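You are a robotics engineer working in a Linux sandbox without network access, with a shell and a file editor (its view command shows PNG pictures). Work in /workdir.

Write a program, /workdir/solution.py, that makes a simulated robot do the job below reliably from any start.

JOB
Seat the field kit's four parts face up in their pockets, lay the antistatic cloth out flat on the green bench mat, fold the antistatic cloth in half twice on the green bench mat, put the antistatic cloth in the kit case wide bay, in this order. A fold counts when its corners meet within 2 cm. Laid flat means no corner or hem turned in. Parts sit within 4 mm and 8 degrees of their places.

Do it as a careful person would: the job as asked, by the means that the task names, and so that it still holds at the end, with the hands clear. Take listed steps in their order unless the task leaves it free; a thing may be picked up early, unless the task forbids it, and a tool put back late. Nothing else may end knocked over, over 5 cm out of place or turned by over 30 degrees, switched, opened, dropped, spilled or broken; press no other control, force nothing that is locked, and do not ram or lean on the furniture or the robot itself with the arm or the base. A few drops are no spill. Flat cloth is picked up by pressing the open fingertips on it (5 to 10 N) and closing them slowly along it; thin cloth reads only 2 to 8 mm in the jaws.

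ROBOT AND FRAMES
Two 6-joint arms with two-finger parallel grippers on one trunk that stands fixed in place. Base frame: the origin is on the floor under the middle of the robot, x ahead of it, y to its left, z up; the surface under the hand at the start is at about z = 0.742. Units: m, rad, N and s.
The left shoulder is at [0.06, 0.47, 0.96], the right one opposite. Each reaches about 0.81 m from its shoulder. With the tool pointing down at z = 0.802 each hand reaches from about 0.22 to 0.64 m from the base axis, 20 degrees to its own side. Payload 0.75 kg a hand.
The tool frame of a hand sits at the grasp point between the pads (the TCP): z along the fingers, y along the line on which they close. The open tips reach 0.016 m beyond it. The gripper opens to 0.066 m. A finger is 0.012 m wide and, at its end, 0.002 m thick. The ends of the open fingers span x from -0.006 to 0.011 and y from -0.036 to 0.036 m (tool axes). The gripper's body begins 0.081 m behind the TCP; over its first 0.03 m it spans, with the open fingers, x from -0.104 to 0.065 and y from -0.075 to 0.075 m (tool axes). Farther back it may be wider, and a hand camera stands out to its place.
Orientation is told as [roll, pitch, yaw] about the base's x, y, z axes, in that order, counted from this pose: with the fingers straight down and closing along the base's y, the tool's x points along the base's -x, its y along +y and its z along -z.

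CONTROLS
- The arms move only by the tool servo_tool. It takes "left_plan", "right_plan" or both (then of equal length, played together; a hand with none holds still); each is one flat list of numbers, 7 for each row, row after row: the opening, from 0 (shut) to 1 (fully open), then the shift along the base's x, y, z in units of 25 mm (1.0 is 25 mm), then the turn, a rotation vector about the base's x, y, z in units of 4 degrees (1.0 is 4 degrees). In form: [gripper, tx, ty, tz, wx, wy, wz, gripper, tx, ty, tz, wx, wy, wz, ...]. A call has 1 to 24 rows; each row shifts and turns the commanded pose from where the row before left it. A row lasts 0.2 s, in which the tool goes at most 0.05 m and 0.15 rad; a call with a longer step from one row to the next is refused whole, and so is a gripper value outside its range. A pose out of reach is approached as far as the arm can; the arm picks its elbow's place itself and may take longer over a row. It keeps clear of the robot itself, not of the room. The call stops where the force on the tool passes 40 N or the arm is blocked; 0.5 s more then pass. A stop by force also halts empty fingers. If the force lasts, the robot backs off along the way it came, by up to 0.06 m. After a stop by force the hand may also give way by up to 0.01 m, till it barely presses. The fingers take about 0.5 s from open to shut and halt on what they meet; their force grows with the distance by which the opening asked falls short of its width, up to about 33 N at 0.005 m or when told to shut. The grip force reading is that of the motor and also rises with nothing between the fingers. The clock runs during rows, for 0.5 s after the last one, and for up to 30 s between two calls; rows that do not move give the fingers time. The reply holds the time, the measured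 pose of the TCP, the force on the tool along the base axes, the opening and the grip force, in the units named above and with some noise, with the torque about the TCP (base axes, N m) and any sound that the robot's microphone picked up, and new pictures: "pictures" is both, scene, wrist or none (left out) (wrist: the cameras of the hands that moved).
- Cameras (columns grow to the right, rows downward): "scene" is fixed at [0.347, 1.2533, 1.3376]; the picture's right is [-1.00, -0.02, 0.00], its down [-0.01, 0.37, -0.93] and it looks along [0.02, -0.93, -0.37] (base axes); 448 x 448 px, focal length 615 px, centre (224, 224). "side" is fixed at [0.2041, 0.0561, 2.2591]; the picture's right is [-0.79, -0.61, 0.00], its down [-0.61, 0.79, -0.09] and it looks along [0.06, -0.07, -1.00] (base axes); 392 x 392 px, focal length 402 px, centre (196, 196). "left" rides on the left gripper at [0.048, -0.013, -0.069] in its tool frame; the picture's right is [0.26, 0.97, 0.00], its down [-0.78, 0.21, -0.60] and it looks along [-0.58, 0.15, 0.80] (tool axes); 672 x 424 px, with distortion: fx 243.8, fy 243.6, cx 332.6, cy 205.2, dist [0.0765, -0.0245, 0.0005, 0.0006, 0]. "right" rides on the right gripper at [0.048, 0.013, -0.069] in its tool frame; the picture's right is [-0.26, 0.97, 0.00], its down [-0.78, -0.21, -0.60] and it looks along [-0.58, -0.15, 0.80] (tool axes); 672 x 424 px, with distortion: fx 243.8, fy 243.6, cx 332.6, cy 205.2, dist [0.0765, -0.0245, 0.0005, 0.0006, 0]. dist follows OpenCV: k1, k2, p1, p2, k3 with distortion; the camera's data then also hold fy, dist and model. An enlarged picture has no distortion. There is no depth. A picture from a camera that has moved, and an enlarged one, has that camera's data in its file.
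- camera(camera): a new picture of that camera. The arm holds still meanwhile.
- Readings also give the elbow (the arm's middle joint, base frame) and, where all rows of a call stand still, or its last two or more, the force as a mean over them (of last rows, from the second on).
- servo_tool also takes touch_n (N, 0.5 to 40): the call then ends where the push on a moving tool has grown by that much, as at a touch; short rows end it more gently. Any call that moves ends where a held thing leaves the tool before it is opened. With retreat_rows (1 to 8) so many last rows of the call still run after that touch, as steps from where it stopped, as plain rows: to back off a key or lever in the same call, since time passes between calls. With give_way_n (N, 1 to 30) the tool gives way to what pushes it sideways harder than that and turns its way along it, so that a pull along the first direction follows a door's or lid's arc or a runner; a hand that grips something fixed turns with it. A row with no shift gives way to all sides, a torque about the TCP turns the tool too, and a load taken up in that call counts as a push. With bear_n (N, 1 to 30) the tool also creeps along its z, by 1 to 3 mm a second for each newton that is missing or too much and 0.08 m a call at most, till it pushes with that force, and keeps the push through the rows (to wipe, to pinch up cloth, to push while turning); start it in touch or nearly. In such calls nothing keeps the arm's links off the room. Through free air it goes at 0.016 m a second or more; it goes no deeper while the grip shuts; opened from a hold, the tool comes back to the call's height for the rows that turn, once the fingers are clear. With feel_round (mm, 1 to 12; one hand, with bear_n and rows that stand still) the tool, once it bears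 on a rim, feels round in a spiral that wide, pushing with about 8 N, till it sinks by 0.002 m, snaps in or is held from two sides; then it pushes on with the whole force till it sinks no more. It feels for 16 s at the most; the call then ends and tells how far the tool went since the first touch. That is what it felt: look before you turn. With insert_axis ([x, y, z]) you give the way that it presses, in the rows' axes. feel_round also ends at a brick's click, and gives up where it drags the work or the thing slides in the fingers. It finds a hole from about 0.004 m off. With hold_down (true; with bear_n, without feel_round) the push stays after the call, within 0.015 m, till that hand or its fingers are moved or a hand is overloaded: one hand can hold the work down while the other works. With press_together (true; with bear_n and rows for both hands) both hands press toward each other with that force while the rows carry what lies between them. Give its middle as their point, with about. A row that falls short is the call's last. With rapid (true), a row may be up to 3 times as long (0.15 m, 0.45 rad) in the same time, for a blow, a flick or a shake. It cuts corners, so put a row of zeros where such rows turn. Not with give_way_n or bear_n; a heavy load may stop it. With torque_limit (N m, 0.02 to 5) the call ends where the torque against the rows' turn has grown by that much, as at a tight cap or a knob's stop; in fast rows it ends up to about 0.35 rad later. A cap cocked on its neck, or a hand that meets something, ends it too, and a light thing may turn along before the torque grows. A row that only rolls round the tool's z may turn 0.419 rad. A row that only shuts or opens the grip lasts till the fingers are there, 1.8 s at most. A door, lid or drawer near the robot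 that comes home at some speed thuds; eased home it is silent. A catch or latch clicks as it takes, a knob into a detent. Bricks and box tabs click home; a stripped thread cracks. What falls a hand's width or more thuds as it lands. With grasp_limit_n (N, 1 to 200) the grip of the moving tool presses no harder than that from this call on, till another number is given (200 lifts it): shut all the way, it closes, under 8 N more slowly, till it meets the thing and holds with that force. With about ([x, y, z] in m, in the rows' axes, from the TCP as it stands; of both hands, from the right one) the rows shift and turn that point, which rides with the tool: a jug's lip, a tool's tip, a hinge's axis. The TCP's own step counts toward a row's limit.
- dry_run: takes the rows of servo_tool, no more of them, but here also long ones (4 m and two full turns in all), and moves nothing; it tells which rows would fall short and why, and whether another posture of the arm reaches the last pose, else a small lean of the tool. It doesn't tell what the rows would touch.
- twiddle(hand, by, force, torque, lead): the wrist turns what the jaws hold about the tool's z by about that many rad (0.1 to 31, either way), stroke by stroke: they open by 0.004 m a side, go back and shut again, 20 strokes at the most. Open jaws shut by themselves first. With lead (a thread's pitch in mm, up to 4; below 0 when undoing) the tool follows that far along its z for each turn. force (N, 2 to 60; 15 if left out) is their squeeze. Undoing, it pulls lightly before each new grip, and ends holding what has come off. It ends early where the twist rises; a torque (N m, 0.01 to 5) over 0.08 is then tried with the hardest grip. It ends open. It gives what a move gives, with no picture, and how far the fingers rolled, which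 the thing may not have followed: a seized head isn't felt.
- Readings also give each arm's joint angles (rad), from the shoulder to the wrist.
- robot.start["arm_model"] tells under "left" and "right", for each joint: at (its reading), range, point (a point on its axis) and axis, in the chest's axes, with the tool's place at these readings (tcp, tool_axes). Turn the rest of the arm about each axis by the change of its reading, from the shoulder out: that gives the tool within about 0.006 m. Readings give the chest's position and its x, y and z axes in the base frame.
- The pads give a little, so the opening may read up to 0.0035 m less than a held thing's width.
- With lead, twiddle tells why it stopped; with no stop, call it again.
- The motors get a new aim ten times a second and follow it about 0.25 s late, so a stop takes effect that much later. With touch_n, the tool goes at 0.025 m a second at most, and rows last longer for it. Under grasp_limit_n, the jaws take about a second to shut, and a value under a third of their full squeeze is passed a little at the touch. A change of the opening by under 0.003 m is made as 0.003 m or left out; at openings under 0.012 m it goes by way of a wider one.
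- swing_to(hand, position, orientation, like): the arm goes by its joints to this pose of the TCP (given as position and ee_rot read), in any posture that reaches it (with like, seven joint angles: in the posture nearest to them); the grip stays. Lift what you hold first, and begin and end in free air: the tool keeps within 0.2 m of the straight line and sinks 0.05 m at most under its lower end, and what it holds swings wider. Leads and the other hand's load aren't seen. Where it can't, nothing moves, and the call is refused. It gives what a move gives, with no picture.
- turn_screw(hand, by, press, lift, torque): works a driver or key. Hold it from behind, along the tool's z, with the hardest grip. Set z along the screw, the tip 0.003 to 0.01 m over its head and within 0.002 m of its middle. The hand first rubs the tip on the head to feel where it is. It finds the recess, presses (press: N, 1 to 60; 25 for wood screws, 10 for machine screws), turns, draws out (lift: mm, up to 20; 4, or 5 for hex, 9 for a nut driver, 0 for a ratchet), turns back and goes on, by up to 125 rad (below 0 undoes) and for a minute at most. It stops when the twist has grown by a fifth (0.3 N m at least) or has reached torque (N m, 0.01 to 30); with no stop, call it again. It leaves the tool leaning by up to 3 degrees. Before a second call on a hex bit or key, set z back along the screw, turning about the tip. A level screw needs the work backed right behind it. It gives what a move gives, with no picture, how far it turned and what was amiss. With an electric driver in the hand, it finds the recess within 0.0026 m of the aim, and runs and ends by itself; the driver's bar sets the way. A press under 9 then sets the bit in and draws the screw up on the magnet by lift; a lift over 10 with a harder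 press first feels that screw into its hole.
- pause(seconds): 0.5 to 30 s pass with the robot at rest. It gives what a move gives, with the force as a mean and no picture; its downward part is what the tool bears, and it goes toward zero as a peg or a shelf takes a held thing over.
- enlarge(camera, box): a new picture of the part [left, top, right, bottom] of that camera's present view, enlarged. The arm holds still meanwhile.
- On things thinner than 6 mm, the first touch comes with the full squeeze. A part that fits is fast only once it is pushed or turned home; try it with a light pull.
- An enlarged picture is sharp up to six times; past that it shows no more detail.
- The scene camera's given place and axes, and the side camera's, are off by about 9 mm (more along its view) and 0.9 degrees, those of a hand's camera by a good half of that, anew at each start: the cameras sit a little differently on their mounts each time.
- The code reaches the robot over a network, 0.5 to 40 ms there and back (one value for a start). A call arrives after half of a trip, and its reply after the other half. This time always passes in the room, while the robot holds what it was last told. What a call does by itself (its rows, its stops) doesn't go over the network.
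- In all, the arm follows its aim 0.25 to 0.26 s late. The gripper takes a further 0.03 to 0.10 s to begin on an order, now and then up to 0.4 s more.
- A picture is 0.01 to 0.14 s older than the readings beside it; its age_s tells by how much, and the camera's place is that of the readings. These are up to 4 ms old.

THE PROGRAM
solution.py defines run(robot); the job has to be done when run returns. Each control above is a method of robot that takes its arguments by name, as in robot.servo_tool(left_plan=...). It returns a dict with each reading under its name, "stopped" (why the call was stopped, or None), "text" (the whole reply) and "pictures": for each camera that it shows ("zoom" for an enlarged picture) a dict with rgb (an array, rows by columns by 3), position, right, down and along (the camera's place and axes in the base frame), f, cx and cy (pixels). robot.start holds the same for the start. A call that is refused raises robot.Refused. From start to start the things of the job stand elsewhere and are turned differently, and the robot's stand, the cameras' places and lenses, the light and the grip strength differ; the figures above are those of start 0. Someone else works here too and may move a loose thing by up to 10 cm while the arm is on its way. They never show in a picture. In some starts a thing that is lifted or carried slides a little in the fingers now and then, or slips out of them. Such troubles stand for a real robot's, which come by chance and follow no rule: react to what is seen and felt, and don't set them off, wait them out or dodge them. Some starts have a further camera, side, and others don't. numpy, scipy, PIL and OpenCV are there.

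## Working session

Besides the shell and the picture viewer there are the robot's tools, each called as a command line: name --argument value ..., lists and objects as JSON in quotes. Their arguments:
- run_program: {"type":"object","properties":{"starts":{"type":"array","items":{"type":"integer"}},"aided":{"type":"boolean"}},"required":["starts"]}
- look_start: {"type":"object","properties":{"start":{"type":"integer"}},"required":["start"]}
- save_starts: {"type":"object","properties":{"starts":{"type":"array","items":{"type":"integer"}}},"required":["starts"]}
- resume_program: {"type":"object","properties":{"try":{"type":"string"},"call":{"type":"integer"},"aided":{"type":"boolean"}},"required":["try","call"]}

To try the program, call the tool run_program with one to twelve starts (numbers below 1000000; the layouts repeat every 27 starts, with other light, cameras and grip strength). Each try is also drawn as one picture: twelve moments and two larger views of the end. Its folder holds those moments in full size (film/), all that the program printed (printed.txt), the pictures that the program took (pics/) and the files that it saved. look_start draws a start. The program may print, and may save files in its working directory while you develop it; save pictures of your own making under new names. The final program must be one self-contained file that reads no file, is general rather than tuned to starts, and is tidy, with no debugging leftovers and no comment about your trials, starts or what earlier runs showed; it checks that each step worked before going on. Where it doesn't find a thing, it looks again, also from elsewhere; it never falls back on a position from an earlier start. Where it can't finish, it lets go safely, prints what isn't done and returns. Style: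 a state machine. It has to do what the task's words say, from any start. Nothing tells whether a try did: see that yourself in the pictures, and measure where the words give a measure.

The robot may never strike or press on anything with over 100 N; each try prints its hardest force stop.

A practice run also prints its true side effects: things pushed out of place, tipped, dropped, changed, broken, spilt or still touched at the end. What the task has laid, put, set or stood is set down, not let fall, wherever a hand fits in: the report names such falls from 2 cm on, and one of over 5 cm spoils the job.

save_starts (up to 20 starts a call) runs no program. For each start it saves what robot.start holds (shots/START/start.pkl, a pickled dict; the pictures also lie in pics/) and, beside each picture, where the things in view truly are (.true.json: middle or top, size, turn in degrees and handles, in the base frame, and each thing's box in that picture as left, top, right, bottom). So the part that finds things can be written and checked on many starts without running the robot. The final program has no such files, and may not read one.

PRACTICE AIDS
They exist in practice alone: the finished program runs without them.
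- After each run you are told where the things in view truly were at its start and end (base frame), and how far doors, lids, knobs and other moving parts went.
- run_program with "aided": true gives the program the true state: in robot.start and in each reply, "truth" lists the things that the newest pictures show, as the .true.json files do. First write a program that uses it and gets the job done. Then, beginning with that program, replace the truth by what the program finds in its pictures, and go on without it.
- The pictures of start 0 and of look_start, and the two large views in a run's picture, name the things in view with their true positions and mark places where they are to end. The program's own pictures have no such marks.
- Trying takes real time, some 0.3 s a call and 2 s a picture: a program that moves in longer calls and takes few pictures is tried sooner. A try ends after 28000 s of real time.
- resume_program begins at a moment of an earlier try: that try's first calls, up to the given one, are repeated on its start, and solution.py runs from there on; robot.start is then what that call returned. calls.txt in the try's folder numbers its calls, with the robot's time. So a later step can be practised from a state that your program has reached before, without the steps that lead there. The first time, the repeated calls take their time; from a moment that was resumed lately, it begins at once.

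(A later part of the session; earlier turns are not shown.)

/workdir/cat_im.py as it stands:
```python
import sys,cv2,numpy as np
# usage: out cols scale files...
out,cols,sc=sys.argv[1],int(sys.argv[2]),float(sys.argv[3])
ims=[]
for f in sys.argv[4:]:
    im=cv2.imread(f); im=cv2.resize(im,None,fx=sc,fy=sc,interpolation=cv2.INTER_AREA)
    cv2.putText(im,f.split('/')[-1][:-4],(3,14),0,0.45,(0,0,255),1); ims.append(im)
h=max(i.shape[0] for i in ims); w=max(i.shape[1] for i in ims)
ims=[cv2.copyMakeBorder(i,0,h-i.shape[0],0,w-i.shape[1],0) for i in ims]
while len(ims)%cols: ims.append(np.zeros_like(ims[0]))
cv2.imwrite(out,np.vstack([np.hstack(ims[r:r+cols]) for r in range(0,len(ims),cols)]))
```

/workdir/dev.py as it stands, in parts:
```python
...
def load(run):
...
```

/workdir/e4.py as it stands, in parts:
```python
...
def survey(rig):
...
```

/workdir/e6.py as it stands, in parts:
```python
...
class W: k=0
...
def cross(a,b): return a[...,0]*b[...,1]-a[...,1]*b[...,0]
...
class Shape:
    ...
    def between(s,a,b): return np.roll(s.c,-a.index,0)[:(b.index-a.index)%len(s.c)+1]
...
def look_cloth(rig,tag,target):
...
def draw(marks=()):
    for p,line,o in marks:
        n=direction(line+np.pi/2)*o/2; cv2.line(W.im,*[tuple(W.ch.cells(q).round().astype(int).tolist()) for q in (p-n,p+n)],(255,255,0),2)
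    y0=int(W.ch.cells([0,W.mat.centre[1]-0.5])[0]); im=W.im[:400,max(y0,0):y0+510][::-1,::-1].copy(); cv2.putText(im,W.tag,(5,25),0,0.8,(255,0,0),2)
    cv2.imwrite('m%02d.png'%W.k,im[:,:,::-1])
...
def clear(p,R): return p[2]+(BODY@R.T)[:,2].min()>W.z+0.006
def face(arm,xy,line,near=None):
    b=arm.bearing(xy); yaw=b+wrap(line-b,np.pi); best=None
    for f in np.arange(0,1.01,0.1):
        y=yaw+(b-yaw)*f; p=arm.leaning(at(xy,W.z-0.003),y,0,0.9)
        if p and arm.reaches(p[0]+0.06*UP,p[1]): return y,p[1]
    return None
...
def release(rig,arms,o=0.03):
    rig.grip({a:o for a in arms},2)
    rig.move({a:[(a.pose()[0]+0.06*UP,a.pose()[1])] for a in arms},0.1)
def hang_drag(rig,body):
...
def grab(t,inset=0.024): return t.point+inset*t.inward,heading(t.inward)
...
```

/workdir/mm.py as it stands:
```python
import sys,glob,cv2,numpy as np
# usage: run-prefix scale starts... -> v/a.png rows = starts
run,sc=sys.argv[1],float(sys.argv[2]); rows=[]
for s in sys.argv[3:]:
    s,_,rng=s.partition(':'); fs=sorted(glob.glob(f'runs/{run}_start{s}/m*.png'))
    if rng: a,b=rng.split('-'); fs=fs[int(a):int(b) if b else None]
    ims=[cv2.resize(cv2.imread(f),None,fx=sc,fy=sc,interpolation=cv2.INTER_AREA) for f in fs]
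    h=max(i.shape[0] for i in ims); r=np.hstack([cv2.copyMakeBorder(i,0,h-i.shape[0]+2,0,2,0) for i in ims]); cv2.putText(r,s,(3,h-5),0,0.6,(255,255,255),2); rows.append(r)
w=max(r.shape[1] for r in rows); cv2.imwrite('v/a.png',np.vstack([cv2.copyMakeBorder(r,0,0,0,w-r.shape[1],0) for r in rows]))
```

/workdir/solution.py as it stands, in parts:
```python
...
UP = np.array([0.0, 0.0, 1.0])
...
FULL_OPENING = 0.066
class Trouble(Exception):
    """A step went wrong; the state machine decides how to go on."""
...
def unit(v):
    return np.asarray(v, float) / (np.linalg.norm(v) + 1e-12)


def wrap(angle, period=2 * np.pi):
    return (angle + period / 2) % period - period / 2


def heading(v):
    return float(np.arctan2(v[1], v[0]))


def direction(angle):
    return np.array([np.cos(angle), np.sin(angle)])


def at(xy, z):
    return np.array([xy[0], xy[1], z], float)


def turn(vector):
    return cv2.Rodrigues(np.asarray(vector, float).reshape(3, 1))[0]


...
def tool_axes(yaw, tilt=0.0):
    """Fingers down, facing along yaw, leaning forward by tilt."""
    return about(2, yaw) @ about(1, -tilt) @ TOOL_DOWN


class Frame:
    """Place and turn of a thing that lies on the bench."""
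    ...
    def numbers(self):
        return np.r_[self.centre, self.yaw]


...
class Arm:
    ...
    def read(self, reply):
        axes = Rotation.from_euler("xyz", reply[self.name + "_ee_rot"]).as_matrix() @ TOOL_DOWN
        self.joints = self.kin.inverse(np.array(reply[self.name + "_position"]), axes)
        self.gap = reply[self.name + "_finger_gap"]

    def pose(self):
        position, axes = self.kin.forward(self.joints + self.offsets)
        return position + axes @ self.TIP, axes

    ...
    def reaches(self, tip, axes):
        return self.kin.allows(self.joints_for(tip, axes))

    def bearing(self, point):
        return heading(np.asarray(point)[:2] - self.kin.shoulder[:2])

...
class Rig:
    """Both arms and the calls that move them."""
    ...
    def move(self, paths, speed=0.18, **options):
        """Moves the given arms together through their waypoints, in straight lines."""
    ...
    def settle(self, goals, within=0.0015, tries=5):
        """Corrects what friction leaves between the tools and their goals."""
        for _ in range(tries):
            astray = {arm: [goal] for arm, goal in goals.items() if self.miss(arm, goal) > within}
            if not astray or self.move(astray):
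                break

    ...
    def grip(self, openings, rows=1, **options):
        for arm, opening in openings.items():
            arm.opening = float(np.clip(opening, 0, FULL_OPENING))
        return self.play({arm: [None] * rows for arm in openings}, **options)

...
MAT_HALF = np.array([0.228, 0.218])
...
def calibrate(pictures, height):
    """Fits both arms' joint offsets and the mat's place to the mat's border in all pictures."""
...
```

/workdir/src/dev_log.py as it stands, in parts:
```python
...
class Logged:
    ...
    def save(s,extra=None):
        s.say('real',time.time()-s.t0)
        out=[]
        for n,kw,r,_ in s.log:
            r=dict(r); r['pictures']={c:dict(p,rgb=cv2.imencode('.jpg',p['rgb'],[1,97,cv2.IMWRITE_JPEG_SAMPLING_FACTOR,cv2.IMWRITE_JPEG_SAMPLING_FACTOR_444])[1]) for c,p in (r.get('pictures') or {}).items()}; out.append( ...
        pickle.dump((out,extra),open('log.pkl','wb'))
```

View /workdir/v/a.png

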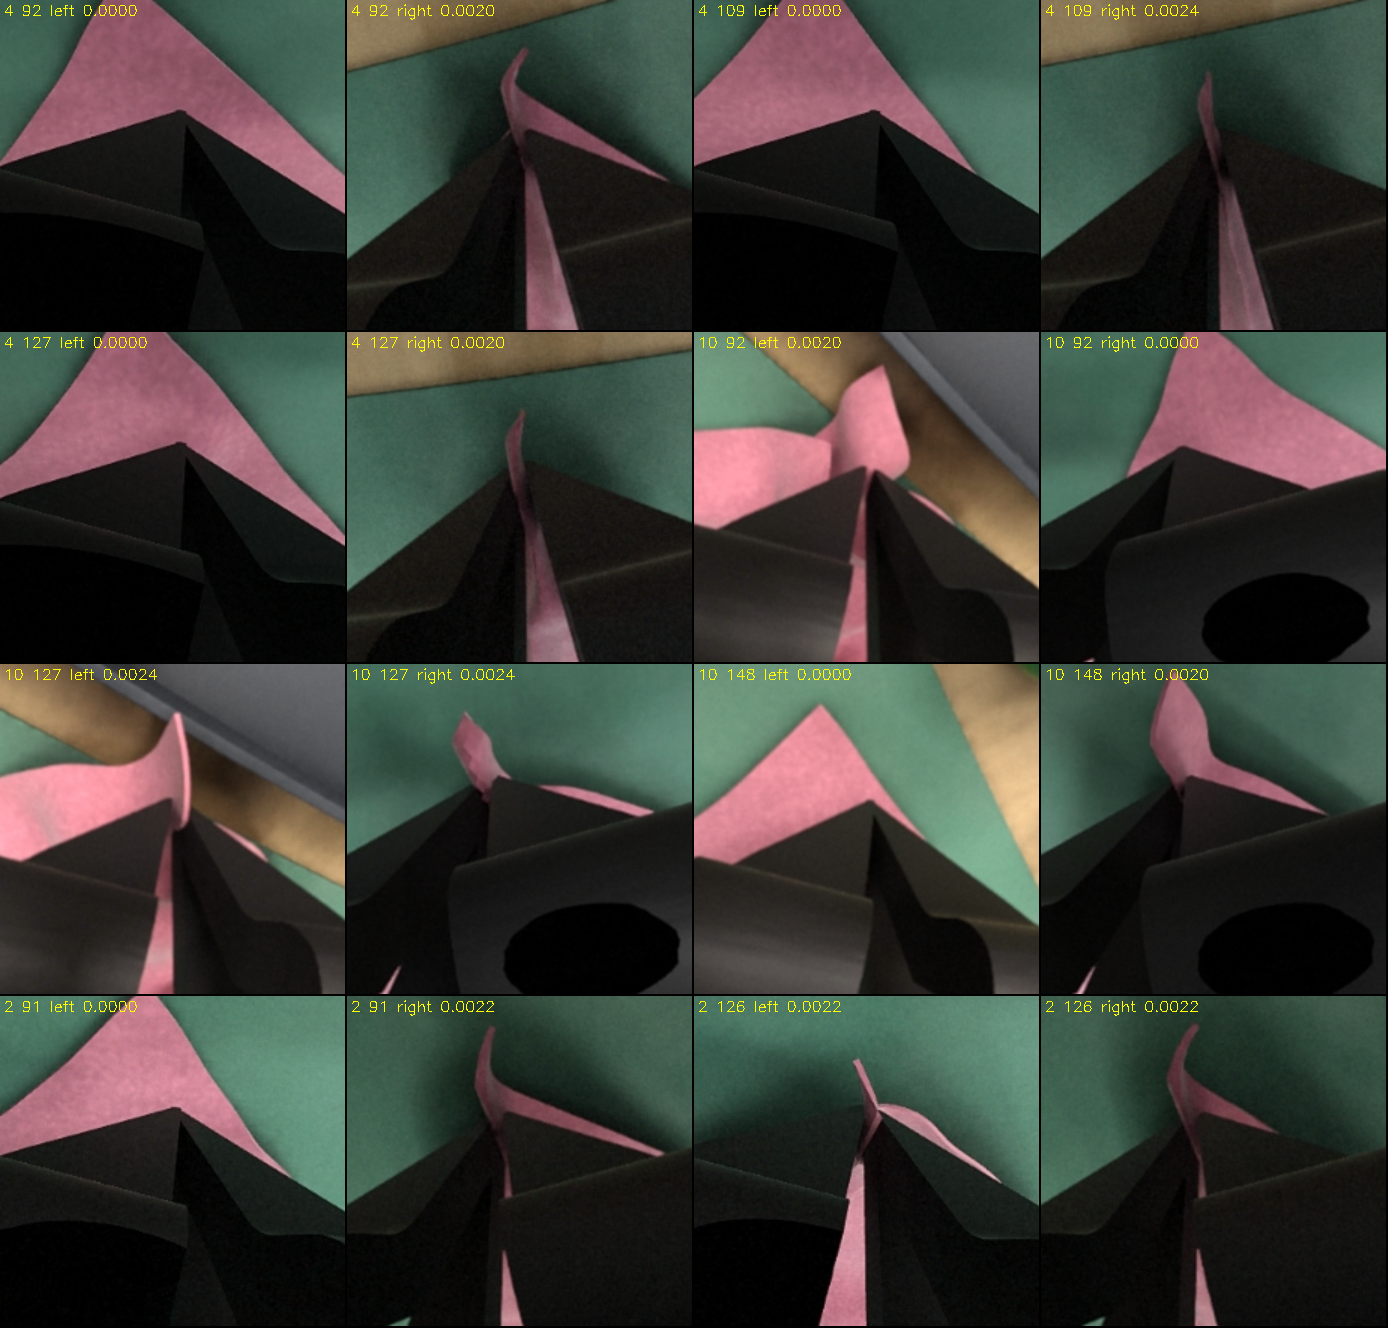

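```bash
cd /workdir
cat > mkres.py <<'E'
from dev import *
import base64,zlib
L,rig,V,extra=load(sys.argv[1])
pics={rig.right:[],rig.left:[]}
for n,kw,r in L:
    if n=='camera' and kw['camera'] in('left','right'):
        a=getattr(rig,kw['camera'])
        if len(pics[a])<6: pics[a].append(r['pictures'][a.name])
for a in rig.arms: a.offsets=np.zeros(6); a.mount=a.told_mount
mat,z,e=calibrate(pics,0.742)
st={k:v for k,v in L[0][2].items() if k not in('text','truth')}; st['pictures']={c:{k:(v.tolist() if hasattr(v,'tolist') else v) for k,v in p.items() if k!='rgb'} for c,p in st['pictures'].items()}
d=(st,mat.numbers().tolist(),float(z),{a.name:(a.offsets.tolist(),[m.tolist() for m in a.mount],a.gains.tolist(),np.packbits(a.fingers).tobytes(),a.fingers.shape) for a in rig.arms})
open('res.py','w').write('''
def resumed(robot):
    import base64,zlib
    st,m,z,A=pickle.loads(zlib.decompress(base64.b64decode(%r)))
    robot.start=st; rig=Rig(robot); W.mat=Frame(*m); W.z=z
    r=robot.pause(seconds=0.5)
    for a in rig.arms:
        o,mt,g,f,sh=A[a.name]; a.offsets=np.array(o); a.mount=tuple(np.array(x) for x in mt); a.gains=np.array(g,np.float32); a.fingers=np.unpackbits(np.frombuffer(f,np.uint8))[:sh[0]*sh[1]].reshape(sh)>0
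        a.read(r); a.opening=FULL_OPENING if a.gap>0.06 else (0 if a.gap<0.01 else a.gap)
    return rig
'''%base64.b64encode(zlib.compress(pickle.dumps(d))))
print(mat.numbers(),z,e)
E
python mkres.py 009_start10; sed -n 128,146p runs/009_start10/calls.txt | cut -c1-150; grep -E "^1[34]" runs/009_start10/log.txt | cut -c1-200
cat > e7m.py <<'E'
def try_pinch(rig,a,xy,line,opening,force,press,step,twist=0):
    yaw,R=face(a,xy,line); a.yaw=yaw; g=at(xy,W.z+0.004),R; a.opening=opening
    rig.move({a:[(g[0]+0.03*UP,R)]},0.22); rig.settle({a:(g[0]+0.02*UP,R)},0.002,2)
    rig.move({a:[g]},0.06); rig.settle({a:g},0.002,1)
    rig.grip({a:opening},press,bear_n=force); r=rig.robot.log[-1][2]; z=(a.pose()[0][2]-W.z)*1e3; f=r[a.name+'_force'][2]; roll=np.degrees(a.pose()[1][2,1]); t=rig.robot.t
    plan=[]
    for o in list(np.linspace(opening,0,int(round(opening/step))+1)[1:])+[0]: plan+=[float(o/FULL_OPENING),0,0,0,0,0,0]
    r=rig.robot.servo_tool(**{a.name+'_plan':plan},bear_n=force,pictures='wrist'); a.opening=0; a.read(r); g1=a.gap; z2=(a.pose()[0][2]-W.z)*1e3; t=rig.robot.t-t
    rig.move({a:[(g[0]+0.012*UP,R)]},0.05)
    log('P',a.name,'o%.0f F%d press%d step%.0f'%(opening*1e3,force,press,step*1e3),'z %.1f %.1f fz %.1f %.1f roll %.1f t %.1f'%(z,z2,f,r[a.name+'_force'][2],roll,t),g1,a.gap,'OK' if a.gap>0.0012 else 'fail')
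    return a.gap>0.0012,g
def run(robot):
    global log
    robot=Logged(robot); log=robot.say; rig=resumed(robot); rng=np.random.default_rng(0)
    try:
        L,R=rig.arms
        sets=[(0.04,6,2,0.013),(0.04,6,8,0.013),(0.04,6,8,0.004),(0.04,10,8,0.004),(0.03,10,8,0.004),(0.055,10,8,0.004),(0.04,10,8,0.013),(0.024,10,8,0.004)]
        for k,s in enumerate(sets):
            sh=look_cloth(rig,'%d'%k,W.mat.centre+[-0.06,0.0])
            T=sorted(sorted(sh.tips,key=lambda t:t.point[0])[:2],key=lambda t:-t.point[1]); marks=[]
            for a,t in zip(rig.arms,T):
                xy,line=grab(t,s[0]/2+0.006); marks.append((xy,line,s[0])); rig.move({a:[(at(xy,W.z+0.1),face(a,xy,line)[1])]},0.22)
                ok,g=try_pinch(rig,a,xy,line,*s)
                if ok:
                    rig.move({a:[(g[0]-at(t.inward,0)*0.006,g[1])]},0.05); rig.grip({a:0},3,bear_n=4)
                    plan=[]
                    for o in np.linspace(0.008,s[0]+0.012,6): plan+=[float(min(o/FULL_OPENING,1)),0,0,0,0,0,0]
                    a.read(rig.robot.servo_tool(**{a.name+'_plan':plan},bear_n=4,pictures='wrist')); a.opening=min(s[0]+0.012,FULL_OPENING)
                rig.move({a:[(g[0]+0.1*UP,g[1])]},0.15)
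            draw(marks)
        look_cloth(rig,'end',W.mat.centre+[-0.06,0.0])
    finally: robot.save({a.name:(a.offsets,a.mount,a.gains) for a in rig.arms})
E
cat src/[1-4]*.py src/dev_log.py e4.py e6.py res.py e7m.py > solution.py
```

```text
[ 0.4965 -0.0832  0.0155] 0.743995673135129 0.15706318712125578
128 183.6 s servo_tool
129 185.8 s servo_tool
130 185.8 s camera
131 191.3 s servo_tool
132 192.5 s servo_tool
133 193.9 s servo_tool
134 196.7 s servo_tool
135 197.4 s servo_tool
136 197.4 s camera
137 197.4 s camera
138 198.8 s servo_tool
139 199.5 s servo_tool
140 199.5 s camera
141 202.4 s servo_tool
142 203.2 s servo_tool
143 203.9 s servo_tool
144 205.0 s servo_tool
145 205.8 s servo_tool
146 206.7 s servo_tool
131 t191 laid [0.0024, 0.0024]
140 t200 hem [[0.302, -0.236, 0.743], [0.565, -0.212, 0.77], [0.555, 0.102, 0.753], [0.309, 0.11, 0.745]] 0.84 0.77
140 t200 area 0.0991 len 0.443 [([0.305, -0.229], 91), ([0.306, 0.111], 96), ([0.596, 0.105], 104), ([0.592, -0.193], 136)]
140 t200 hem 1.976 [0.3061 0.1113] [ 0.3046 -0.2292] True
146 t207 pressed [('left', array([ 1. , -1.3, -3.7])), ('right', array([ 0.7, -1.4, -4.5]))]
147 t214 closed [('left', 0.0048, array([ 2.2, -2.4, -3.9]), 'tilt 0.00'), ('right', 0.0024, array([-1.2,  1.9, -4.4]), 'tilt 0.00')]
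148 t215 STOP stopped in row 3 (left hand): the held thing left the tool; the commanded pose is now the measured one
148 t215 lifted [0.0, 0.002]
148 t215 PINCHFAIL
```

resume_program --try "009_start10" --call 140 --aided true

```text
start 10: the program ran to its end; ended at 544 s after 254 calls; force stops 0; side effects: none; picture: runs/010_start10/film.png
truly, at the start (base frame, m): strap tester middle [0.31, 0.347, 0.757], turned 80.0 degrees; earthing block middle [0.334, 0.473, 0.759], turned 82.0 degrees; fuse pack middle [0.463, 0.44, 0.757], turned 136.0 degrees; cord reel middle [0.316, 0.174, 0.756], turned 153.0 degrees; antistatic cloth middle [0.469, -0.418, 0.756], its own corners [[0.344, -0.394, 0.741], [0.481, -0.368, 0.741], [0.533, -0.514, 0.741], [0.419, -0.506, 0.741]], 29% lying open; green bench mat top [0.5, -0.09, 0.742], turned -90.0 degrees; kit case wide bay top [0.565, 0.272, 0.744], turned -90.0 degrees; kit case middle [0.528, 0.272, 0.753], turned -180.0 degrees
truly, at the end (base frame, m): strap tester middle [0.31, 0.347, 0.757], turned 80.0 degrees; earthing block middle [0.334, 0.473, 0.759], turned 82.0 degrees; fuse pack middle [0.463, 0.44, 0.757], turned 136.0 degrees; cord reel middle [0.316, 0.174, 0.756], turned 153.0 degrees; antistatic cloth middle [0.431, -0.065, 0.746], its own corners [[0.304, -0.253, 0.746], [0.541, -0.217, 0.763], [0.483, 0.091, 0.747], [0.241, 0.06, 0.739]], 76% lying open; green bench mat top [0.5, -0.09, 0.742], turned -90.0 degrees; kit case wide bay top [0.565, 0.272, 0.744], turned -90.0 degrees
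truly, parts that move: shipping carton right bottom flap turns from 90 (shut) to 0 (open) degrees: -0 at the start, -0 to -0 on the way, -0 at the end
```

```bash
cd /workdir; grep -E " P |STOP|real" runs/010_start10/log.txt | cut -c1-160; python cat_im.py v/a.png 5 0.7 runs/010_start10/m*.png
```

```text
17 t220 P left o40 F6 press2 step13 z -0.0 0.3 fz 13.3 8.9 roll -0.3 t 6.9 0.0048 0.0031 OK
29 t234 STOP stopped in row 2 (right hand): the held thing left the tool; the commanded pose is now the measured one
30 t235 P right o40 F6 press2 step13 z 0.3 -0.3 fz 4.5 3.5 roll 0.1 t 1.7 0.0122 0.0 fail
45 t252 P left o40 F6 press8 step13 z 0.2 0.3 fz 8.1 8.3 roll -0.1 t 2.2 0.0088 0.0082 OK
57 t268 STOP stopped in row 1 (right hand): the held thing left the tool; the commanded pose is now the measured one
58 t268 P right o40 F6 press8 step13 z -0.4 -0.2 fz 6.8 2.0 roll -0.1 t 1.5 0.0252 0.002 OK
75 t289 STOP stopped in row 7 (left hand): the held thing left the tool; the commanded pose is now the measured one
76 t290 P left o40 F6 press8 step4 z 0.5 0.4 fz 8.6 3.0 roll 0.2 t 3.2 0.0112 0.0037 OK
87 t311 STOP stopped in row 5 (right hand): the held thing left the tool; the commanded pose is now the measured one
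88 t312 P right o40 F6 press8 step4 z -0.4 -0.4 fz 6.5 1.7 roll 0.1 t 2.1 0.017 0.0034 OK
108 t340 P left o40 F10 press8 step4 z 0.2 0.2 fz 10.8 11.6 roll -0.2 t 8.2 0.0031 0.0027 OK
121 t357 P right o40 F10 press8 step4 z -0.5 -0.3 fz 9.7 13.3 roll -0.1 t 3.8 0.0031 0.0031 OK
140 t384 P left o30 F10 press8 step4 z 0.6 0.2 fz 8.9 14.0 roll 0.1 t 7.6 0.0027 0.0027 OK
152 t401 P right o30 F10 press8 step4 z -0.8 -0.7 fz 13.1 14.4 roll 0.2 t 2.7 0.0031 0.0031 OK
172 t427 P left o55 F10 press8 step4 z 0.3 0.3 fz 10.9 13.2 roll 0.0 t 6.1 0.0078 0.0071 OK
184 t457 P right o55 F10 press8 step4 z -0.5 -0.6 fz 8.9 14.8 roll 0.2 t 14.0 0.0088 0.0024 OK
202 t478 P left o40 F10 press8 step13 z 0.3 0.2 fz 10.4 12.9 roll -0.2 t 2.3 0.0024 0.0024 OK
214 t498 P right o40 F10 press8 step13 z -0.5 -0.7 fz 13.9 13.3 roll -0.1 t 6.4 0.0054 0.0027 OK
233 t521 P left o24 F10 press8 step4 z 0.2 0.3 fz 10.5 14.4 roll 0.5 t 3.6 0.0 0.0 fail
243 t533 P right o24 F10 press8 step4 z -1.8 -1.9 fz 10.4 13.6 roll 0.2 t 2.0 0.0031 0.0027 OK
254 t544 real 450.9067
```

View /workdir/v/a.png

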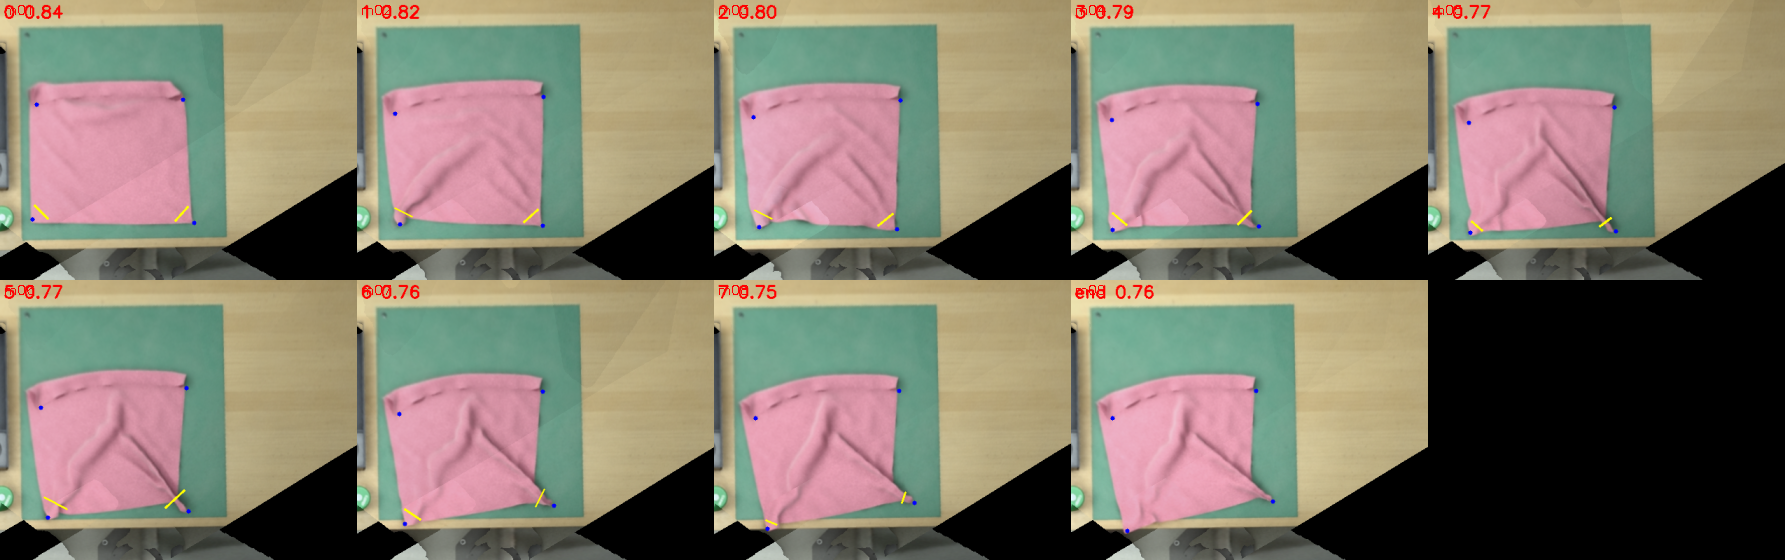

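```bash
cd /workdir
cat > e8.py <<'E'
SIDE=0.345
def refine(sh,t):
    n=len(sh.c); lines=[]
    for sg in (1,-1):
        p=sh.c[(t.index+sg*np.arange(4,22))%n]; m=p.mean(0); d=np.linalg.svd(p-m)[2][0]; lines.append((m,d*np.sign(d@(m-t.point))))
    (m1,d1),(m2,d2)=lines; k=cross(m2-m1,d2)/(cross(d1,d2)+1e-9); p=m1+k*d1
    return (p if np.linalg.norm(p-t.point)<0.009 else t.point),d1,d2
def hems(s):
    out=[]
    for a,b in itertools.permutations(s.tips,2):
        l=np.linalg.norm(b.point-a.point)
        if not 0.275<l<0.365: continue
        bow=abs(cross(s.between(a,b)-a.point,unit(b.point-a.point))).max()
        sq=sorted([abs(a.angle-1.62),abs(b.angle-1.62)])
        if bow<0.03 and sq[0]<0.35: out.append((abs(l-0.338)/0.02+bow/0.015+sq[0]/0.2+sq[1]/0.8,a,b))
    return sorted(out,key=lambda h:h[0])
def carry(arm,p,yaw):
    b=arm.bearing(p); yaw=b+np.clip(yaw-b,-2.6,2.6)
    for t in np.arange(0,1.5,0.04):
        R=turn(np.array([np.sin(b),-np.cos(b),0])*t)@tool_axes(yaw)
        if arm.reaches(p,R):
            p=np.array(p)
            while not clear(p,R): p[2]+=0.002
            return p,R
    raise Trouble('reach %s %s'%(arm.name,p))
def close_on(rig,slides,force):
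    A=list(slides)
    for attempt in range(4):
        rig.grip({a:a.opening for a in A},6 if attempt==0 else 3,bear_n=force)
        n=max(int(np.ceil(max(a.opening for a in A)/0.004)),1); plans={}
        for a in A:
            sh=slides[a]*a.opening/2/n/0.025+[0,0,1e-3]; plans[a.name+'_plan']=[float(x) for o in np.linspace(a.opening,0,n+1)[1:] for x in (o/FULL_OPENING,*sh,0,0,0)]+[0,0,0,1e-3,0,0,0]*3
        r=rig.robot.servo_tool(**plans,bear_n=force)
        for a in A: a.read(r); a.opening=0 if not r['stopped'] else min(a.gap,a.opening)
        if not r['stopped']: break
    for a in A: a.opening=0
def pinch(rig,options,force=10,partner=None):
    todo={a:list(o) for a,o in options.items()}; held={}; first=True; marks=[]
    while todo:
        jobs={a:o.pop(0) for a,o in todo.items()}; faces={a:face(a,j[0],j[1]) for a,j in jobs.items()}
        if None in faces.values(): break
        goal={a:(at(j[0],W.z+0.004),faces[a][1]) for a,j in jobs.items()}; slides={}
        for a,j in jobs.items():
            a.opening=j[2]; a.yaw=faces[a][0]; marks.append((j[0],a.yaw,j[2])); y=goal[a][1][:,1]*[1,1,0]
            other=[o[0][0] for b,o in options.items() if b is not a]
            slides[a]=y*np.clip(3*(y[:2]@unit(other[0]-j[0])),-1,1) if other else y*0
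        if first: rig.move({a:[(g[0]+0.09*UP,g[1]),(g[0]+0.03*UP,g[1])] for a,g in goal.items()},0.22)
        else: rig.move({a:[(g[0]+0.02*UP,g[1])] for a,g in goal.items()},0.1)
        first=False
        rig.settle({a:(g[0]+0.02*UP,g[1]) for a,g in goal.items()},0.002,2)
        rig.move({a:[g] for a,g in goal.items()},0.06); rig.settle(goal,0.0015,2)
        close_on(rig,slides,force); g1={a:a.gap for a in jobs}
        rig.move({a:[(a.pose()[0]+0.016*UP,goal[a][1])] for a in jobs},0.05,pictures='wrist')
        for a,j in jobs.items():
            ok=a.gap>0.0012; log('P',a.name,j[3],'tilt %.2f'%np.arccos(-goal[a][1][2,2]),g1[a],a.gap,'OK' if ok else 'fail')
            if ok: held[a]=j; del todo[a]
        if any(not o for o in todo.values()): break
    draw(marks)
    if todo: release(rig,list(options)); return None
    return held
def lay(rig,depth,w=None,twist=0,height=0.012,sweep=0):
    A=L,R=rig.arms; d=L.pose()[0]-R.pose()[0]; rot=wrap(np.pi/2-heading(d)); probe=w is None; w0=np.linalg.norm(d[:2]); w=w0 if probe else w
    near=W.mat.centre[0]-MAT_HALF[0]; yl=W.mat.centre[1]+MAT_HALF[1]-0.028
    x0=near-0.02; x1=near+0.015+depth; mid=(L.pose()[0]+R.pose()[0])/2
    def pair(c,w,r=rot,tw=0): 
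        u=direction(heading(d)+r); return {a:carry(a,c+at(u,0)*a.side*w/2,a.yaw+r-a.side*tw) for a in A}
    def go(ps,v,**o): return rig.move({a:[p[a] for p in ps] for a in A},v,**o)
    top=np.array([x0+0.03,yl-w/2-0.03*probe,W.z+depth+0.05])
    s=go([pair(at(mid+(top-mid)*u,W.z+h),w0-0.005,rot*u) for u,h in((0.05,0.14),(0.35,0.24),(0.7,depth+0.05),(1,depth+0.05))]+[pair(top,w+0.008*probe)],0.18)
    if not s:
        if probe:
            r=go([pair(top,w+0.07)],0.05,touch_n=4.0); w2=np.linalg.norm(L.pose()[0]-R.pose()[0]); log('stretch %.3f -> %.3f'%(w,w2),bool(r),[a.gap for a in A]); w=w2-0.004
        yc=yl-w/2
        s=go([pair(np.array([x0+(x1-x0)*u,yc,W.z+h]),w,rot,twist*k) for u,h,k in((0,depth+0.01,0.3),(0.3,depth*0.72,0.7),(0.6,depth*0.38,1),(0.88,0.04,1),(1,height,1))],0.12)
    log('laid',[a.gap for a in A])
    if s: rig.move({a:[carry(a,at(a.pose()[0]*0.5+0.5*at(W.mat.centre+[-0.08,0.17*a.side],0),W.z+0.03),a.yaw+rot)] for a in A})
    rig.grip({a:0.022 for a in A},2,pictures='wrist')
    if sweep and not s:
        g={a:carry(a,at(a.pose()[0]+[0.035,0.008*a.side,0],W.z+0.007),a.yaw+rot-a.side*twist) for a in A}
        rig.move({a:[(g[a][0]-[0.03,0.008*a.side,0],g[a][1]),g[a]] for a in A},0.05)
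    rig.move({a:[(a.pose()[0]+0.06*UP,a.pose()[1])] for a in A},0.1)
SPECS={'D30':(12.5,12.5,'d',30),'D40':(17,17,'d',40),'D24':(10,10,'d',24),'X30':(10,17,'x',30),'X30o':(10,11,'x',30),'X40':(11,22,'x',40),'A30':(13,13,'a',30),'BIG':(22,22,'d',44)}
def spec(p,u,v,name):
    a,b,k,o=SPECS[name]; line={'d':heading(u+v),'x':heading(u),'a':heading(u-v)}[k]
    return p+(a*u+b*v)/1000,line,o/1000,name
def plain(t,insets=(0.024,0.032,0.04)): return [(t.point+i*t.inward,heading(t.inward),0.04,'plain') for i in insets]
def assign(rig,a,b):
    L,R=rig.arms; opts=[(p,q) for p,q in((a,b),(b,a)) if face(L,*p[0][:2]) and face(R,*q[0][:2]) and abs(wrap(heading(p[0][0]-q[0][0])-np.pi/2))<1.75]
    return min(opts,key=lambda o:o[1][0][0][1]-o[0][0][0][1]) if opts else None
def flatten_step(rig,sh,rng):
    L,R=rig.arms; cover=sh.area/SIDE**2
    if cover>0.38:
        for score,a,b in sorted(hems(sh),key=lambda h:h[0]+12*(h[1].point[0]+h[2].point[0])*(cover>0.72)):
            names=[str(n) for n in rng.permutation(['D30','D24','X30','X30o','X40','A30'])[:2]]+['D40','BIG']; opts=[]
            for t,k in((a,0),(b,1)):
                p,d1,d2=refine(sh,t); u,v=(d1,d2) if k==0 else (d2,d1)
                opts.append([spec(p,u,v,n) for n in names] if abs(t.angle-1.62)<0.2 and cover>0.72 else plain(t))
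            o=assign(rig,*opts); log('hem',score,a.point,b.point,bool(o))
            if o:
                held=pinch(rig,{L:o[0],R:o[1]})
                if not held: return 'hemfail'
                tw=0 if held[L][3][0]=='X' else [0,np.pi/2][rng.integers(2)]; h=[0.01,0.025][rng.integers(2)]; sw=rng.integers(2)
                lay(rig,SIDE-0.02,np.linalg.norm(held[L][0]-held[R][0]),tw,h,sw); return '%s %s t%d h%d s%d'%(held[L][3],held[R][3],tw>0,h*1000,sw)
    ends=max(itertools.combinations(sh.tips,2),key=lambda p:np.linalg.norm(p[0].point-p[1].point)) if len(sh.tips)>1 else None
    if ends and sh.length>0.37:
        g,c=sorted(ends,key=lambda t:-t.point[1]); axis=unit(g.point-c.point); skew=wrap(heading(c.inward)-heading(axis)); log('kite',np.degrees(c.angle),np.degrees(skew))
        if 1.25<c.angle<1.95:
            if sh.length<0.42: q=plain(c)
            else:
                sg=-1 if skew>0 else 1
                j=(c.index-sg*26)%len(sh.c); t=unit(sh.c[(j+4)%len(sh.c)]-sh.c[j-4]); n=np.array([-t[1],t[0]]); q=[(sh.c[j]+i*n,heading(n)+0.8*sg,0.04,'P') for i in(0.022,0.028)]
            o=assign(rig,plain(g),q)
            if o:
                if pinch(rig,{L:o[0],R:o[1]}): lay(rig,0.28); return 'kite'
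                return 'kitefail'
        t=c
    else:
        T=[t for t in sh.tips if t.point[1]>W.mat.centre[1]-0.44 and face(R,*grab(t))]
        t=min(T,key=lambda t:t.angle-6*np.linalg.norm(t.point-sh.centre)+rng.normal()*0.1+(12*t.point[1] if sh.centre[1]>W.mat.centre[1]-0.15 else 0))
    if pinch(rig,{R:plain(t)}): hang_drag(rig,t.inward); return 'drag'
    return 'dragfail'
E
cat > e8m.py <<'E'
def run(robot):
    global log
    robot=Logged(robot); log=robot.say; rig=Rig(robot); rng=np.random.default_rng(int(robot.start['pictures']['left']['rgb'].sum()))
    try:
        W.mat,W.z=survey(rig); tag='heap'; target=W.mat.centre+[-0.03,-0.33]
        for k in range(11):
            sh=look_cloth(rig,tag,target)
            if k==10: break
            tag=flatten_step(rig,sh,rng); target=W.mat.centre+[-0.05,-0.0] if tag!='dragfail' else sh.centre
    finally: robot.save({a.name:(a.offsets,a.mount,a.gains) for a in rig.arms})
E
cat src/[1-4]*.py src/dev_log.py e4.py e6.py e8.py e8m.py > solution.py; python -c "import solution"
```

```text
(no output)
```

run_program --starts '[0,1,2,3,4,10]' --aided true

```text
start 0: the program ran to its end; ended at 437 s after 300 calls; force stops 0; side effects: none; picture: runs/011_start0/film.png
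truly, at the start (base frame, m): strap tester middle [0.325, 0.189, 0.757], turned -122.0 degrees; earthing block middle [0.408, 0.454, 0.759], turned 27.0 degrees; fuse pack middle [0.279, 0.435, 0.757], turned 113.0 degrees; cord reel middle [0.311, 0.295, 0.756], turned -133.0 degrees; antistatic cloth middle [0.436, -0.445, 0.758], its own corners [[0.333, -0.471, 0.741], [0.387, -0.389, 0.741], [0.523, -0.493, 0.741], [0.456, -0.532, 0.767]], 24% lying open; green bench mat top [0.5, -0.09, 0.742], turned -90.0 degrees; kit case wide bay top [0.565, 0.272, 0.744], turned -90.0 degrees; kit case middle [0.528, 0.272, 0.753], turned -180.0 degrees
truly, at the end (base frame, m): strap tester middle [0.315, 0.194, 0.757], turned -125.0 degrees; earthing block middle [0.408, 0.454, 0.759], turned 27.0 degrees; fuse pack middle [0.279, 0.435, 0.757], turned 113.0 degrees; cord reel middle [0.311, 0.295, 0.756], turned -133.0 degrees; antistatic cloth middle [0.476, -0.059, 0.744], its own corners [[0.601, 0.111, 0.748], [0.587, -0.217, 0.755], [0.305, -0.224, 0.757], [0.336, 0.095, 0.743]], 89% lying open; green bench mat top [0.5, -0.09, 0.742], turned -90.0 degrees; kit case wide bay top [0.565, 0.272, 0.744], turned -90.0 degrees

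start 1: the program ran to its end; ended at 412 s after 289 calls; force stops 14, the hardest at 40 N; side effects: none; picture: runs/011_start1/film.png
truly, at the start (base frame, m): strap tester middle [0.32, 0.3, 0.757], turned -81.0 degrees; earthing block middle [0.301, 0.394, 0.759], turned -101.0 degrees; fuse pack middle [0.426, 0.458, 0.757], turned -155.0 degrees; cord reel middle [0.305, 0.181, 0.756], turned -57.0 degrees; antistatic cloth middle [0.409, -0.445, 0.758], its own corners [[0.301, -0.461, 0.741], [0.378, -0.381, 0.741], [0.504, -0.503, 0.741], [0.391, -0.55, 0.741]], 28% lying open; green bench mat top [0.5, -0.09, 0.742], turned -90.0 degrees; kit case wide bay top [0.565, 0.272, 0.744], turned -90.0 degrees; kit case middle [0.528, 0.272, 0.753], turned -180.0 degrees
truly, at the end (base frame, m): strap tester middle [0.32, 0.3, 0.757], turned -81.0 degrees; earthing block middle [0.301, 0.394, 0.759], turned -101.0 degrees; fuse pack middle [0.426, 0.458, 0.757], turned -155.0 degrees; cord reel middle [0.305, 0.181, 0.756], turned -57.0 degrees; antistatic cloth middle [0.436, -0.121, 0.751], its own corners [[0.409, -0.2, 0.754], [0.516, -0.319, 0.754], [0.378, -0.202, 0.762], [0.427, 0.106, 0.751]], 46% lying open; green bench mat top [0.5, -0.09, 0.742], turned -90.0 degrees; kit case wide bay top [0.565, 0.272, 0.744], turned -90.0 degrees

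start 2: the program ran to its end; ended at 498 s after 356 calls; force stops 0; side effects: none; picture: runs/011_start2/film.png
truly, at the start (base frame, m): strap tester middle [0.313, 0.196, 0.757], turned -91.0 degrees; earthing block middle [0.319, 0.262, 0.759], turned -102.0 degrees; fuse pack middle [0.322, 0.364, 0.757], turned -17.0 degrees; cord reel middle [0.324, 0.123, 0.756], turned -177.0 degrees; antistatic cloth middle [0.459, -0.562, 0.759], its own corners [[0.342, -0.554, 0.741], [0.458, -0.497, 0.741], [0.519, -0.65, 0.741], [0.407, -0.664, 0.741]], 28% lying open; green bench mat top [0.501, -0.14, 0.742], turned -90.0 degrees; kit case wide bay top [0.565, 0.222, 0.744], turned -90.0 degrees; kit case middle [0.528, 0.222, 0.753], turned -180.0 degrees
truly, at the end (base frame, m): strap tester middle [0.313, 0.196, 0.757], turned -91.0 degrees; earthing block middle [0.319, 0.262, 0.759], turned -102.0 degrees; fuse pack middle [0.322, 0.364, 0.757], turned -17.0 degrees; cord reel middle [0.324, 0.123, 0.756], turned -177.0 degrees; antistatic cloth middle [0.494, -0.089, 0.744], its own corners [[0.338, 0.091, 0.744], [0.322, -0.249, 0.743], [0.614, -0.269, 0.745], [0.612, 0.052, 0.748]], 89% lying open; green bench mat top [0.501, -0.14, 0.742], turned -90.0 degrees; kit case wide bay top [0.566, 0.229, 0.744], turned -92.0 degrees
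truly, parts that move: shipping carton right bottom flap turns from 90 (shut) to 0 (open) degrees: -0 at the start, -0 to -0 on the way, -0 at the end; shipping carton back bottom flap turns from 90 (shut) to 0 (open) degrees: 0 at the start, 0 to 0 on the way, 0 at the end; shipping carton right wall turns from 90 (shut) to 0 (open) degrees: 2 at the start, 2 to 2 on the way, 2 at the end

start 3: the program crashed; ended at 145 s after 98 calls; force stops 0; side effects: fk cloth is still touched; picture: runs/011_start3/film.png
truly, at the start (base frame, m): strap tester middle [0.332, 0.181, 0.757], turned -105.0 degrees; earthing block middle [0.329, 0.248, 0.759], turned -81.0 degrees; fuse pack middle [0.368, 0.352, 0.757], turned 118.0 degrees; cord reel middle [0.264, 0.06, 0.756], turned -126.0 degrees; antistatic cloth middle [0.443, -0.589, 0.759], its own corners [[0.342, -0.54, 0.741], [0.464, -0.523, 0.741], [0.484, -0.696, 0.741], [0.372, -0.681, 0.741]], 25% lying open; green bench mat top [0.501, -0.19, 0.742], turned -90.0 degrees; kit case wide bay top [0.565, 0.172, 0.744], turned -90.0 degrees; kit case middle [0.528, 0.172, 0.753], turned -180.0 degrees
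truly, at the end (base frame, m): strap tester middle [0.332, 0.181, 0.757], turned -105.0 degrees; earthing block middle [0.329, 0.248, 0.759], turned -81.0 degrees; fuse pack middle [0.368, 0.352, 0.757], turned 118.0 degrees; cord reel middle [0.264, 0.06, 0.756], turned -126.0 degrees; antistatic cloth middle [0.53, -0.146, 0.748], its own corners [[0.659, -0.272, 0.748], [0.428, -0.337, 0.752], [0.389, -0.011, 0.743], [0.582, 0.012, 0.774]], 67% lying open; green bench mat top [0.501, -0.19, 0.742], turned -90.0 degrees; kit case wide bay top [0.565, 0.172, 0.744], turned -90.0 degrees; kit case middle [0.528, 0.172, 0.753], turned -180.0 degrees; reject bin middle [0.825, 0.33, 0.79], turned -93.0 degrees
truly, parts that move: shipping carton right bottom flap turns from 90 (shut) to 0 (open) degrees: -0 at the start, -0 to -0 on the way, -0 at the end; shipping carton back bottom flap turns from 90 (shut) to 0 (open) degrees: 0 at the start, 0 to 0 on the way, 0 at the end; shipping carton right wall turns from 90 (shut) to 0 (open) degrees: 2 at the start, 2 to 2 on the way, 2 at the end; shipping carton back wall turns from 90 (shut) to 0 (open) degrees: 178 at the start, 178 to 178 on the way, 178 at the end
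Traceback (most recent call last):
  File "solution.py", line 849, in run
    tag=flatten_step(rig,sh,rng); target=W.mat.centre+[-0.05,-0.0] if tag!='dragfail' else sh.centre
  File "solution.py", line 822, in flatten_step
    lay(rig,SIDE-0.02,np.linalg.norm(held[L][0]-held[R][0]),tw,h,sw); return '%s %s t%d h%d s%d'%(held[L][3],held[R][3],tw>0,h*1000,sw)
    ~~~^^^^^^^^^^^^^^^^^^^^^^^^^^^^^^^^^^^^^^^^^^^^^^^^^^^^^^^^^^^^^
  File "solution.py", line 798, in lay
    g={a:carry(a,at(a.pose()[0]+[0.035,0.008*a.side,0],W.z+0.007),a.yaw+rot-a.side*twist) for a in A}
         ~~~~~^^^^^^^^^^^^^^^^^^^^^^^^^^^^^^^^^^^^^^^^^^^^^^^^^^^^^^^^^^^^^^^^^^^^^^^^^^^
  File "solution.py", line 744, in carry
    raise Trouble('reach %s %s'%(arm.name,p))
<run_path>.Trouble: reach left [ 0.6499757  -0.00342822  0.74993474]

start 4: the program ran to its end; ended at 468 s after 311 calls; force stops 0; side effects: none; picture: runs/011_start4/film.png
truly, at the start (base frame, m): strap tester middle [0.316, 0.225, 0.757], turned 111.0 degrees; earthing block middle [0.443, 0.462, 0.759], turned -124.0 degrees; fuse pack middle [0.331, 0.481, 0.757], turned 179.0 degrees; cord reel middle [0.303, 0.305, 0.756], turned 123.0 degrees; antistatic cloth middle [0.511, -0.452, 0.757], its own corners [[0.38, -0.437, 0.741], [0.513, -0.388, 0.741], [0.569, -0.545, 0.741], [0.492, -0.563, 0.741]], 27% lying open; green bench mat top [0.5, -0.09, 0.742], turned -90.0 degrees; kit case wide bay top [0.565, 0.272, 0.744], turned -90.0 degrees; kit case middle [0.528, 0.272, 0.753], turned -180.0 degrees
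truly, at the end (base frame, m): strap tester middle [0.316, 0.225, 0.757], turned 111.0 degrees; earthing block middle [0.443, 0.462, 0.759], turned -124.0 degrees; fuse pack middle [0.331, 0.481, 0.757], turned 179.0 degrees; cord reel middle [0.303, 0.305, 0.756], turned 123.0 degrees; antistatic cloth middle [0.476, -0.077, 0.744], its own corners [[0.591, 0.092, 0.766], [0.606, -0.228, 0.759], [0.325, -0.265, 0.746], [0.295, 0.082, 0.743]], 90% lying open; green bench mat top [0.5, -0.09, 0.742], turned -90.0 degrees; kit case wide bay top [0.565, 0.272, 0.744], turned -90.0 degrees

start 10: the program ran to its end; ended at 461 s after 348 calls; force stops 53, the hardest at 40 N; side effects: none; picture: runs/011_start10/film.png
truly, at the start (base frame, m): strap tester middle [0.31, 0.347, 0.757], turned 80.0 degrees; earthing block middle [0.334, 0.473, 0.759], turned 82.0 degrees; fuse pack middle [0.463, 0.44, 0.757], turned 136.0 degrees; cord reel middle [0.316, 0.174, 0.756], turned 153.0 degrees; antistatic cloth middle [0.469, -0.418, 0.756], its own corners [[0.344, -0.394, 0.741], [0.481, -0.368, 0.741], [0.533, -0.514, 0.741], [0.419, -0.506, 0.741]], 29% lying open; green bench mat top [0.5, -0.09, 0.742], turned -90.0 degrees; kit case wide bay top [0.565, 0.272, 0.744], turned -90.0 degrees; kit case middle [0.528, 0.272, 0.753], turned -180.0 degrees
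truly, at the end (base frame, m): strap tester middle [0.31, 0.347, 0.757], turned 80.0 degrees; earthing block middle [0.334, 0.473, 0.759], turned 82.0 degrees; fuse pack middle [0.463, 0.44, 0.757], turned 136.0 degrees; cord reel middle [0.316, 0.174, 0.756], turned 153.0 degrees; antistatic cloth middle [0.392, -0.079, 0.752], its own corners [[0.428, 0.16, 0.767], [0.484, -0.145, 0.743], [0.345, -0.296, 0.743], [0.484, -0.141, 0.751]], 34% lying open; green bench mat top [0.5, -0.09, 0.742], turned -90.0 degrees; kit case wide bay top [0.565, 0.273, 0.744], turned -90.0 degrees
truly, parts that move: shipping carton right bottom flap turns from 90 (shut) to 0 (open) degrees: -0 at the start, -0 to -0 on the way, -0 at the end
```

```bash
cd /workdir; sed -i 's/ims=\[cv2.resize(cv2.imread(f),None/ims=[cv2.resize(cv2.imread(f)[:,:int(__import__("os").environ.get("WW",999))],None/' mm.py; WW=380 python mm.py 011 0.52 0:1- 1:1- 2:1- 3:1- 4:1- 10:1-; grep -h " P " runs/011_*/log.txt | awk '{print $5,$NF}' | sort | uniq -c | tr '\n' ';'; echo; grep -h STOP runs/011_*/log.txt | sed 's/.*STOP//; s/row [0-9]*//' | cut -c1-70 | sort | uniq -c; grep -E "STOP| P " runs/011_start10/log.txt | cut -c1-110 | head -24
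```

```text
      3 A30 OK;      4 A30 fail;      1 BIG OK;      1 BIG fail;      3 D24 OK;      6 D24 fail;      8 D30 OK;      4 D30 fail;      4 D40 OK;      2 D40 fail;      3 P OK;      3 X30 OK;      5 X30 fail;     10 X30o OK;      3 X30o fail;      7 X40 OK;      2 X40 fail;     45 plain OK;     16 plain fail;
      1  stopped in  (left hand): the arm was blocked (forearm on the other ar
     67  stopped in  (left hand): the force on the tool passed its limit at 40
      9  stopped in  (left hand): the held thing left the tool; the commanded 
     18  stopped in  (right hand): the held thing left the tool; the commanded
51 t58 P right plain tilt 0.00 0.0034 0.0031 OK
72 t89 STOP stopped in row 3 (right hand): the held thing left the tool; the commanded pose is now the measure
73 t90 STOP stopped in row 3 (left hand): the force on the tool passed its limit at 40 N (the readings are fro
74 t91 STOP stopped in row 3 (left hand): the force on the tool passed its limit at 40 N (the readings are fro
75 t93 STOP stopped in row 3 (left hand): the force on the tool passed its limit at 40 N (the readings are fro
76 t94 STOP stopped in row 3 (left hand): the force on the tool passed its limit at 40 N (the readings are fro
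77 t95 STOP stopped in row 3 (left hand): the force on the tool passed its limit at 40 N (the readings are fro
78 t96 STOP stopped in row 3 (left hand): the force on the tool passed its limit at 40 N (the readings are fro
79 t97 STOP stopped in row 2 (left hand): the force on the tool passed its limit at 40 N (the readings are fro
79 t97 P left plain tilt 0.75 0.0071 0.0 fail
79 t97 P right plain tilt 0.00 0.0061 0.0024 OK
88 t107 P left plain tilt 0.75 0.0252 0.0024 OK
110 t142 STOP stopped in row 1 (left hand): the arm was blocked (forearm on the other arm); the commanded pose
110 t142 P left plain tilt 0.75 0.002 0.002 OK
110 t142 P right plain tilt 0.75 0.0 0.0 fail
118 t148 P right plain tilt 0.70 0.036 0.0 fail
127 t156 P right plain tilt 0.70 0.036 0.0 fail
145 t177 P left plain tilt 0.00 0.0024 0.0024 OK
145 t177 P right plain tilt 0.55 0.0031 0.0027 OK
165 t208 STOP stopped in row 8 (left hand): the force on the tool passed its limit at 40 N (the readings are f
166 t209 STOP stopped in row 3 (left hand): the force on the tool passed its limit at 40 N (the readings are f
167 t210 STOP stopped in row 4 (left hand): the force on the tool passed its limit at 40 N (the readings are f
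168 t212 STOP stopped in row 3 (left hand): the force on the tool passed its limit at 40 N (the readings are f
169 t213 STOP stopped in row 4 (left hand): the force on the tool passed its limit at 40 N (the readings are f
```

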